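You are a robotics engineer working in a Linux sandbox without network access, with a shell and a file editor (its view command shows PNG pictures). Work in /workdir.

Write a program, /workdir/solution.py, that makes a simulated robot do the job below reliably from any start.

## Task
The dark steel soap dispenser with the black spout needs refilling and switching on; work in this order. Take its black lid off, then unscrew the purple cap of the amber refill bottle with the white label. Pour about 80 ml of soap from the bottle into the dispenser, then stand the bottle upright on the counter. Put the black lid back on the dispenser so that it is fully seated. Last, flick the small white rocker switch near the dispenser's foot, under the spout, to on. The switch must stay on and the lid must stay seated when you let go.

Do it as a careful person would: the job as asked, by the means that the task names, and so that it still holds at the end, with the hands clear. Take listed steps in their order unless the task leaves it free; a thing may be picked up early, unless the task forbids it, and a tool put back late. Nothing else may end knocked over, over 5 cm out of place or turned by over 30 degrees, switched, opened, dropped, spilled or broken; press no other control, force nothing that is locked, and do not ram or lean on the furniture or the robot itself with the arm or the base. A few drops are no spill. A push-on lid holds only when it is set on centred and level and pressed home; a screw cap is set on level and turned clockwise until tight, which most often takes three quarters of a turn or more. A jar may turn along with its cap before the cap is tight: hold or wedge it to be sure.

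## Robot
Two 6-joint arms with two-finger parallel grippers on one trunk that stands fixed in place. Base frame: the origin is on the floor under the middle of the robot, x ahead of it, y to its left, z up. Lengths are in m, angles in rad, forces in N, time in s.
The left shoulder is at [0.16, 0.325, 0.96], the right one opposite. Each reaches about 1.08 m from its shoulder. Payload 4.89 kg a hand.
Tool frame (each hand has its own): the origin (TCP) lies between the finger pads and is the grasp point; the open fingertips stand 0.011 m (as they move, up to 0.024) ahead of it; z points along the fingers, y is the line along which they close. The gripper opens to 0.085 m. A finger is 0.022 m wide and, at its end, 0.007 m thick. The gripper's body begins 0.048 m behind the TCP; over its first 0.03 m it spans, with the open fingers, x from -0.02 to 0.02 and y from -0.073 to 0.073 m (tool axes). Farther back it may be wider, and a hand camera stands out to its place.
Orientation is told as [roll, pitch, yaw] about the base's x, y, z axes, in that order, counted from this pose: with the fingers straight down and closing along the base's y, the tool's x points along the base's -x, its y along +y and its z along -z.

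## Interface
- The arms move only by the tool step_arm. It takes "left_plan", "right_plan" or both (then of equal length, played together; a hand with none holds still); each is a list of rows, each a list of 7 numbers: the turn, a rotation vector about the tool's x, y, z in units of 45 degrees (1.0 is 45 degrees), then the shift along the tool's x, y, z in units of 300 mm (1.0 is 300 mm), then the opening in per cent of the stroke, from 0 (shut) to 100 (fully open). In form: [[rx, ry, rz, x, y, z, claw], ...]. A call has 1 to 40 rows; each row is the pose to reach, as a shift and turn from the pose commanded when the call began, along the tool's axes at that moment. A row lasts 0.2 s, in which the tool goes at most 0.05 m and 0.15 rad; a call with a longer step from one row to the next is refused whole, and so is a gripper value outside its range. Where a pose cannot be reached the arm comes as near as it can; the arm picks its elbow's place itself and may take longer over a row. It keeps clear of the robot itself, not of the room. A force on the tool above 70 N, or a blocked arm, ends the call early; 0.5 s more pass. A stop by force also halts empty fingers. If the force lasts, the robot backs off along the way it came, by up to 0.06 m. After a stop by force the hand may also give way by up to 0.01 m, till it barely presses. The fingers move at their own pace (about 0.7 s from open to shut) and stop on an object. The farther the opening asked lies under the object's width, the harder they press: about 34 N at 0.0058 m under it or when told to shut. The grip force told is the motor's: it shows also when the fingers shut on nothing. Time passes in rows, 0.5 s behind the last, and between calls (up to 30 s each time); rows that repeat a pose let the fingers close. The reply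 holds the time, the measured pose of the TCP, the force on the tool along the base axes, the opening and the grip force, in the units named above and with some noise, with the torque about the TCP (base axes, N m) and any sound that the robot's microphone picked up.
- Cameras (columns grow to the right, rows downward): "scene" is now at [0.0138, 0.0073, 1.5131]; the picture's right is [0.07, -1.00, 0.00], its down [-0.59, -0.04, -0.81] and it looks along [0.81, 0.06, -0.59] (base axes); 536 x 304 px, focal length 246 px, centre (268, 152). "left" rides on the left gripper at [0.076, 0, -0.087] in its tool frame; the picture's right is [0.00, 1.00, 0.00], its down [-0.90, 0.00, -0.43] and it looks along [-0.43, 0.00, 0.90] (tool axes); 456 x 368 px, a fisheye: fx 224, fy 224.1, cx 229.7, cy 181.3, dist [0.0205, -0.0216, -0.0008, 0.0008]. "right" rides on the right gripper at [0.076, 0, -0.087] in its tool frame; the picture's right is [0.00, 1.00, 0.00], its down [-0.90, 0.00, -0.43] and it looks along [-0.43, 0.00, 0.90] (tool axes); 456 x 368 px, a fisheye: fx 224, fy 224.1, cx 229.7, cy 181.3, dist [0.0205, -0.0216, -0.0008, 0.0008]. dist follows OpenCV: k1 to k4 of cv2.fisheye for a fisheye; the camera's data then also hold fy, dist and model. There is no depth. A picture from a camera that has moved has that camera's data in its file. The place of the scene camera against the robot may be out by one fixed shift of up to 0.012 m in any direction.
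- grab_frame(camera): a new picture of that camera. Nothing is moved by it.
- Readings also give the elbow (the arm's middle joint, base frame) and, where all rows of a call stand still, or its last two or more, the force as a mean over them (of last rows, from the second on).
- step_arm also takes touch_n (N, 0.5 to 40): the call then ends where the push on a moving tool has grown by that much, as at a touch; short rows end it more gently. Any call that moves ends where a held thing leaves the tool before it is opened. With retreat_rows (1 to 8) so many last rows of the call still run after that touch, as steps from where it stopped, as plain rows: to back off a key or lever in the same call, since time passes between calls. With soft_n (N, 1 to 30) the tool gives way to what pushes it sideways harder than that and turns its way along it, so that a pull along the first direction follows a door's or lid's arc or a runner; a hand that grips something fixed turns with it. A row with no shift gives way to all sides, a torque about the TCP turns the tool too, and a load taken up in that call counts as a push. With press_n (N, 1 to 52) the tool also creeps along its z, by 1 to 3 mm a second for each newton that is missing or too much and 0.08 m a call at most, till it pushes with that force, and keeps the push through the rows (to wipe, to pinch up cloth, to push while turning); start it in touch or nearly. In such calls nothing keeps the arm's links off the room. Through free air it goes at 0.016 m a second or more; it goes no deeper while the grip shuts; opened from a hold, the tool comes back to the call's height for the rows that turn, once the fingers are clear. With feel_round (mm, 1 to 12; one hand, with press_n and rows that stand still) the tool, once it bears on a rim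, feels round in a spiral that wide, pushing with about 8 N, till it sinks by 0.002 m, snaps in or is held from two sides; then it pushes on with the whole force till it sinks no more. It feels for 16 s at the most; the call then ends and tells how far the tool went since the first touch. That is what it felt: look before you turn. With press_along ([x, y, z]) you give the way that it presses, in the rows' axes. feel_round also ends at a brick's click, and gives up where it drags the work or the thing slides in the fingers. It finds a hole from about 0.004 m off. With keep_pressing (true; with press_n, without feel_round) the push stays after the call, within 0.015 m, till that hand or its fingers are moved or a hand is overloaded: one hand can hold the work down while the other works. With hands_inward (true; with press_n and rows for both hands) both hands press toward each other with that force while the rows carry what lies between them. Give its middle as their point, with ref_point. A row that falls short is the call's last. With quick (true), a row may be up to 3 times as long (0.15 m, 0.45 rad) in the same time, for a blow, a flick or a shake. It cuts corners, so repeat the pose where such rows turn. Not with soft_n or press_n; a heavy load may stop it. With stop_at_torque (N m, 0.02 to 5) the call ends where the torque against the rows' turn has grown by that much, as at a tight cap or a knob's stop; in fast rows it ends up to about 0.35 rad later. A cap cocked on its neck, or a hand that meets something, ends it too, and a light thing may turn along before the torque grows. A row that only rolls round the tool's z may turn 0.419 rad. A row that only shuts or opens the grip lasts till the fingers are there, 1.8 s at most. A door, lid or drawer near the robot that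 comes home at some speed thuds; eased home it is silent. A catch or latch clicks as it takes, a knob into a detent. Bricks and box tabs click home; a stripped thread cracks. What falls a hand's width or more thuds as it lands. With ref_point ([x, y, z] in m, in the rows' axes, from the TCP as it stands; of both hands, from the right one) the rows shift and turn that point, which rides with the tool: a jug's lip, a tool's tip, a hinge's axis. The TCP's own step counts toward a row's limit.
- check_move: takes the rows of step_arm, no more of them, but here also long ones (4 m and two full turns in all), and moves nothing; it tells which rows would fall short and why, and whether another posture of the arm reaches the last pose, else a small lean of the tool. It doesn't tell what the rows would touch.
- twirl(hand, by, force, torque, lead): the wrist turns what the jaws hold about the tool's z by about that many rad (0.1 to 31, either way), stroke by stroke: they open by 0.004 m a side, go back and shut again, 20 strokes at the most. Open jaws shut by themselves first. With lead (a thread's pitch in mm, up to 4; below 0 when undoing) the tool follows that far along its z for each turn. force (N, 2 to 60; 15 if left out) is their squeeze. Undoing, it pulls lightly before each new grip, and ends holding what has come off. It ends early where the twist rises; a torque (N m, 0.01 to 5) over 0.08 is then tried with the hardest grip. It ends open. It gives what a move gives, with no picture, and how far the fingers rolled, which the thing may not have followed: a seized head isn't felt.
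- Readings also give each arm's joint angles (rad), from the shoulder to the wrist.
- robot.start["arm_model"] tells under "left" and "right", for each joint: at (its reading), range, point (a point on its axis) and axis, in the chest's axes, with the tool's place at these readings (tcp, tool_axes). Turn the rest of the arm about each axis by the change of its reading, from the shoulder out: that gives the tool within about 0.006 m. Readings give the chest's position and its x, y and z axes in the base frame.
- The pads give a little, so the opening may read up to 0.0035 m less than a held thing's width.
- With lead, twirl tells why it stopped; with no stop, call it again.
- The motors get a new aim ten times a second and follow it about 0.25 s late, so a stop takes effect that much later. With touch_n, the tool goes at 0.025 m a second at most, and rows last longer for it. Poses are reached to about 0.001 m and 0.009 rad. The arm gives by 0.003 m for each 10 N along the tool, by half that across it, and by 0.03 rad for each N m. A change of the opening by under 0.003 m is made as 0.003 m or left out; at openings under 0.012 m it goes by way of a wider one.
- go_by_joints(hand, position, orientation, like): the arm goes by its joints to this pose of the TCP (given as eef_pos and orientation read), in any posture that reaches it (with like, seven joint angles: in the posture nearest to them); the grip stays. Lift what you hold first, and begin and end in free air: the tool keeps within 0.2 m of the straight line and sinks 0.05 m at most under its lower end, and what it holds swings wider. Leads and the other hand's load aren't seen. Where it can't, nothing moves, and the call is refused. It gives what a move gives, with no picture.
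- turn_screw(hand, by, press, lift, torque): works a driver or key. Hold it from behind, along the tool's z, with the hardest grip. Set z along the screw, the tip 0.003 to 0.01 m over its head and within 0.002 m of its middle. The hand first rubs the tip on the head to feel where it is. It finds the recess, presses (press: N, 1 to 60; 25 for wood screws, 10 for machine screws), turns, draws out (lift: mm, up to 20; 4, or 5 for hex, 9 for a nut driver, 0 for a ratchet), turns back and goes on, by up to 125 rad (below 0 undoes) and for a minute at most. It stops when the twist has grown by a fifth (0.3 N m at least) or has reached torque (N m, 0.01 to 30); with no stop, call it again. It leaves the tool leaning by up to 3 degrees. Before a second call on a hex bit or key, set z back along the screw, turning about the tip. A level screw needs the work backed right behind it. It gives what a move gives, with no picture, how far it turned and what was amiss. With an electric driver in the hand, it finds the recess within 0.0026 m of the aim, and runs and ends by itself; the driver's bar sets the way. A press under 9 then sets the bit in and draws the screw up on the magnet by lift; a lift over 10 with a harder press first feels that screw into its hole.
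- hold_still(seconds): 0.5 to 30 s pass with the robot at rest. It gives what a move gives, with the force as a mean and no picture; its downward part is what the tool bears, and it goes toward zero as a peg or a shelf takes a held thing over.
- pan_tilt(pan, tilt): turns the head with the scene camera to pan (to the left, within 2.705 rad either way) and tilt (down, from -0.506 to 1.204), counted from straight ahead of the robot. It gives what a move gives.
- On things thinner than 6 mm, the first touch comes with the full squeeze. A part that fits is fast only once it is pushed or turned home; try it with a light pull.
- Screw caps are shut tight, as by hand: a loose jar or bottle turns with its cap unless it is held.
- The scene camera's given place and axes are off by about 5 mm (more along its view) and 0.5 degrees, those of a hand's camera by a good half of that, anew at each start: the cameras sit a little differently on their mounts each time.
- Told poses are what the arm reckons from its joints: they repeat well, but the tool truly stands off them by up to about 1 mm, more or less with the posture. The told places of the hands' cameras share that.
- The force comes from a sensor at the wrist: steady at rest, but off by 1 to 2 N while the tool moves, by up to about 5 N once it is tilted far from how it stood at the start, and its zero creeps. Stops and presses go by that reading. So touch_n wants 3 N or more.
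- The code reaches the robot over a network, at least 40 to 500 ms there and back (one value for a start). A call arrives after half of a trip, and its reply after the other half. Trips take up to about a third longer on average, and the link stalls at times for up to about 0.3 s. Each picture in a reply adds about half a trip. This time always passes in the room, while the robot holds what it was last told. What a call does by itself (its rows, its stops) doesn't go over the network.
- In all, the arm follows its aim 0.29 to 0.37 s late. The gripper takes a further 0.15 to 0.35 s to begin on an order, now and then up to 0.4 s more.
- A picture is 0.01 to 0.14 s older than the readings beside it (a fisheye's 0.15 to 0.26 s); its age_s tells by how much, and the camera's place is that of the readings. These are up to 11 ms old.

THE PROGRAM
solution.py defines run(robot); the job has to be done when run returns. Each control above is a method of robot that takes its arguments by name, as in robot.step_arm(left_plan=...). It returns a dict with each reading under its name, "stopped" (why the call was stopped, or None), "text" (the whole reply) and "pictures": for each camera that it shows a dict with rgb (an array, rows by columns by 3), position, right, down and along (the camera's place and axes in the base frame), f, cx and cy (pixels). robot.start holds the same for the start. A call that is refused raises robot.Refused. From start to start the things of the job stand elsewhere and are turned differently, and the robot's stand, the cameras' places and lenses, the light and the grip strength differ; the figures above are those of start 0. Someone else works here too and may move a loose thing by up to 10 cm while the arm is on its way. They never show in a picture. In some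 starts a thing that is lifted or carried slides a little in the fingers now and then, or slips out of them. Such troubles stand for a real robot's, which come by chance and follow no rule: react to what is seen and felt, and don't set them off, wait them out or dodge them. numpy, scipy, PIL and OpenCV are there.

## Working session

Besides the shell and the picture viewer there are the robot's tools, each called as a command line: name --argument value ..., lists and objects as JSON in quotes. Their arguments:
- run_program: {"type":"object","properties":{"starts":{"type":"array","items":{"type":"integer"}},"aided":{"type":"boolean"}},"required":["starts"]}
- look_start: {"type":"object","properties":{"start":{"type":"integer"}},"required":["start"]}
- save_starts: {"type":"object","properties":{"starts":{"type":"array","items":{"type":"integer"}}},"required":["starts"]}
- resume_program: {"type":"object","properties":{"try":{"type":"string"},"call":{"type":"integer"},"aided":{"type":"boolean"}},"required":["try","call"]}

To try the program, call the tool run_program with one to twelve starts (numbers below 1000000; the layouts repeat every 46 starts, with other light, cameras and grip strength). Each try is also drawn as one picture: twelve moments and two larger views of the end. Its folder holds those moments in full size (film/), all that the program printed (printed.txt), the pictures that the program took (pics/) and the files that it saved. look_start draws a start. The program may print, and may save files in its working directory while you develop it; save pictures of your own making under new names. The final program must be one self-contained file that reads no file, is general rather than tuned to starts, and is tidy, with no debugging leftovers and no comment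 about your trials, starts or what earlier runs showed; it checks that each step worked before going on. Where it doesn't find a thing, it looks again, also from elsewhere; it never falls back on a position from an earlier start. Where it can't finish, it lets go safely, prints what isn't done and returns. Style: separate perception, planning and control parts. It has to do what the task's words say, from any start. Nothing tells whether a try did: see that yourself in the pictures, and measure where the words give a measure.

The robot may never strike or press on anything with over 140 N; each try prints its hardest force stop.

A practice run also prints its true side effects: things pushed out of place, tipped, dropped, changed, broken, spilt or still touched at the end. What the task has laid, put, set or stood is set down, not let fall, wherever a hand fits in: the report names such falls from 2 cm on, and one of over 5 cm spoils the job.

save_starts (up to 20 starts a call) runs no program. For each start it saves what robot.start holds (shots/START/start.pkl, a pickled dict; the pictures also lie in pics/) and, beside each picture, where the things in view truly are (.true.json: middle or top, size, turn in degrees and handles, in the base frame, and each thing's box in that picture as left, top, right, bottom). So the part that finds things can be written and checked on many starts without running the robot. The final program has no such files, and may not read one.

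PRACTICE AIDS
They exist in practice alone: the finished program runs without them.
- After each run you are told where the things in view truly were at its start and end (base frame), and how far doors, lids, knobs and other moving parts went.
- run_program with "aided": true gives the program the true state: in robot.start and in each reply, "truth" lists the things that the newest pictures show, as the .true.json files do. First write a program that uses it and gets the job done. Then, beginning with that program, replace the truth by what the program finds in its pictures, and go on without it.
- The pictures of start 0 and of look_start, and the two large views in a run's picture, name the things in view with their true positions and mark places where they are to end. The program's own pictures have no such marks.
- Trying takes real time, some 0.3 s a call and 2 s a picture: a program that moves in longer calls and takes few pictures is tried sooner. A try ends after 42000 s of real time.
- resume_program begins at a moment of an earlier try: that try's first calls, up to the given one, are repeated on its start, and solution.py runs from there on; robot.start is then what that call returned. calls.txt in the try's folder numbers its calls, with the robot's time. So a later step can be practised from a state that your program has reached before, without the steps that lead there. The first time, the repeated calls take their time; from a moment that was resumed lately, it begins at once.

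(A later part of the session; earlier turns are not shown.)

View /workdir/dev/both.png

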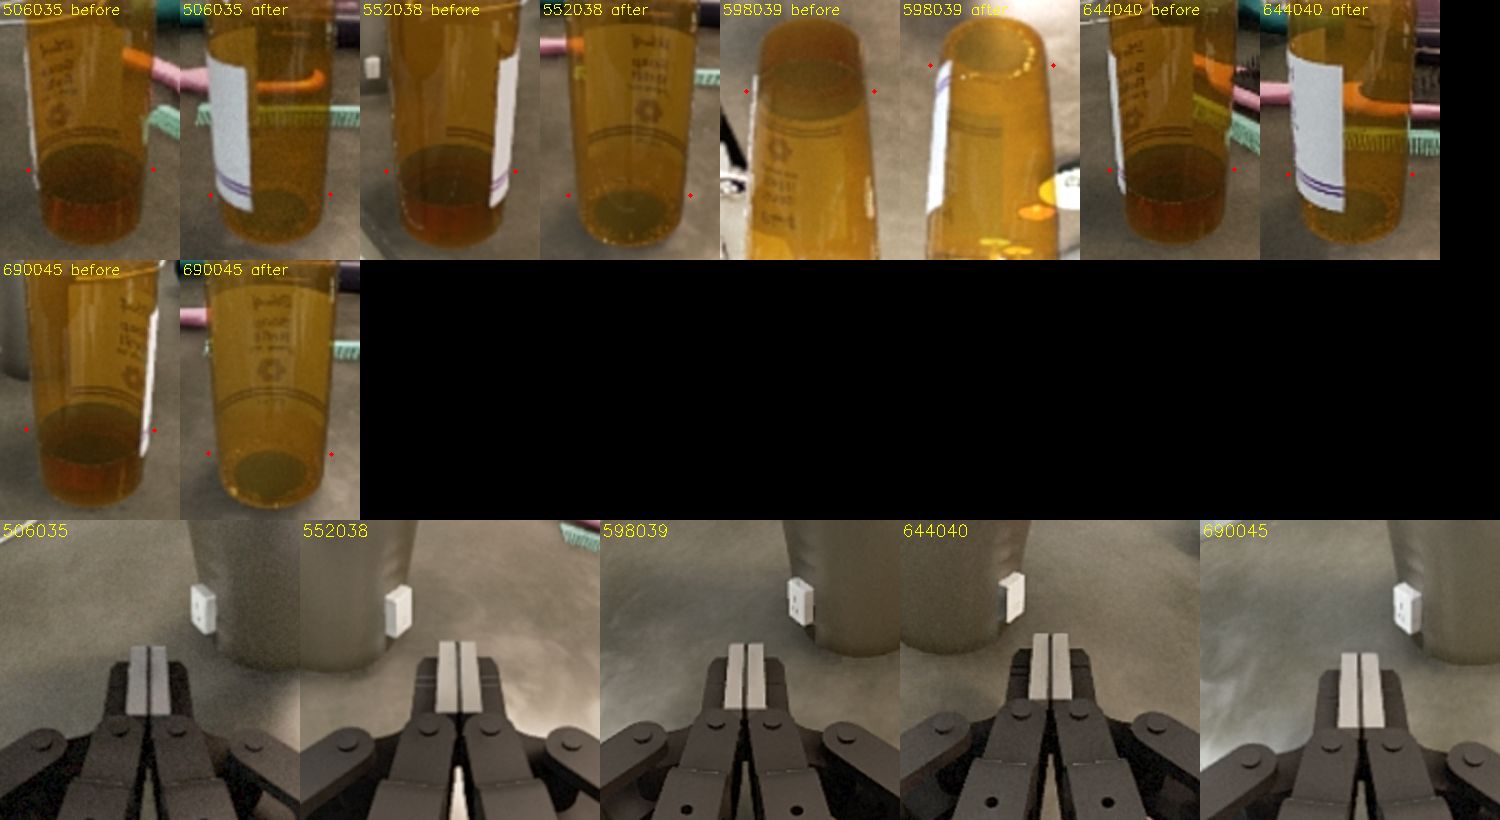

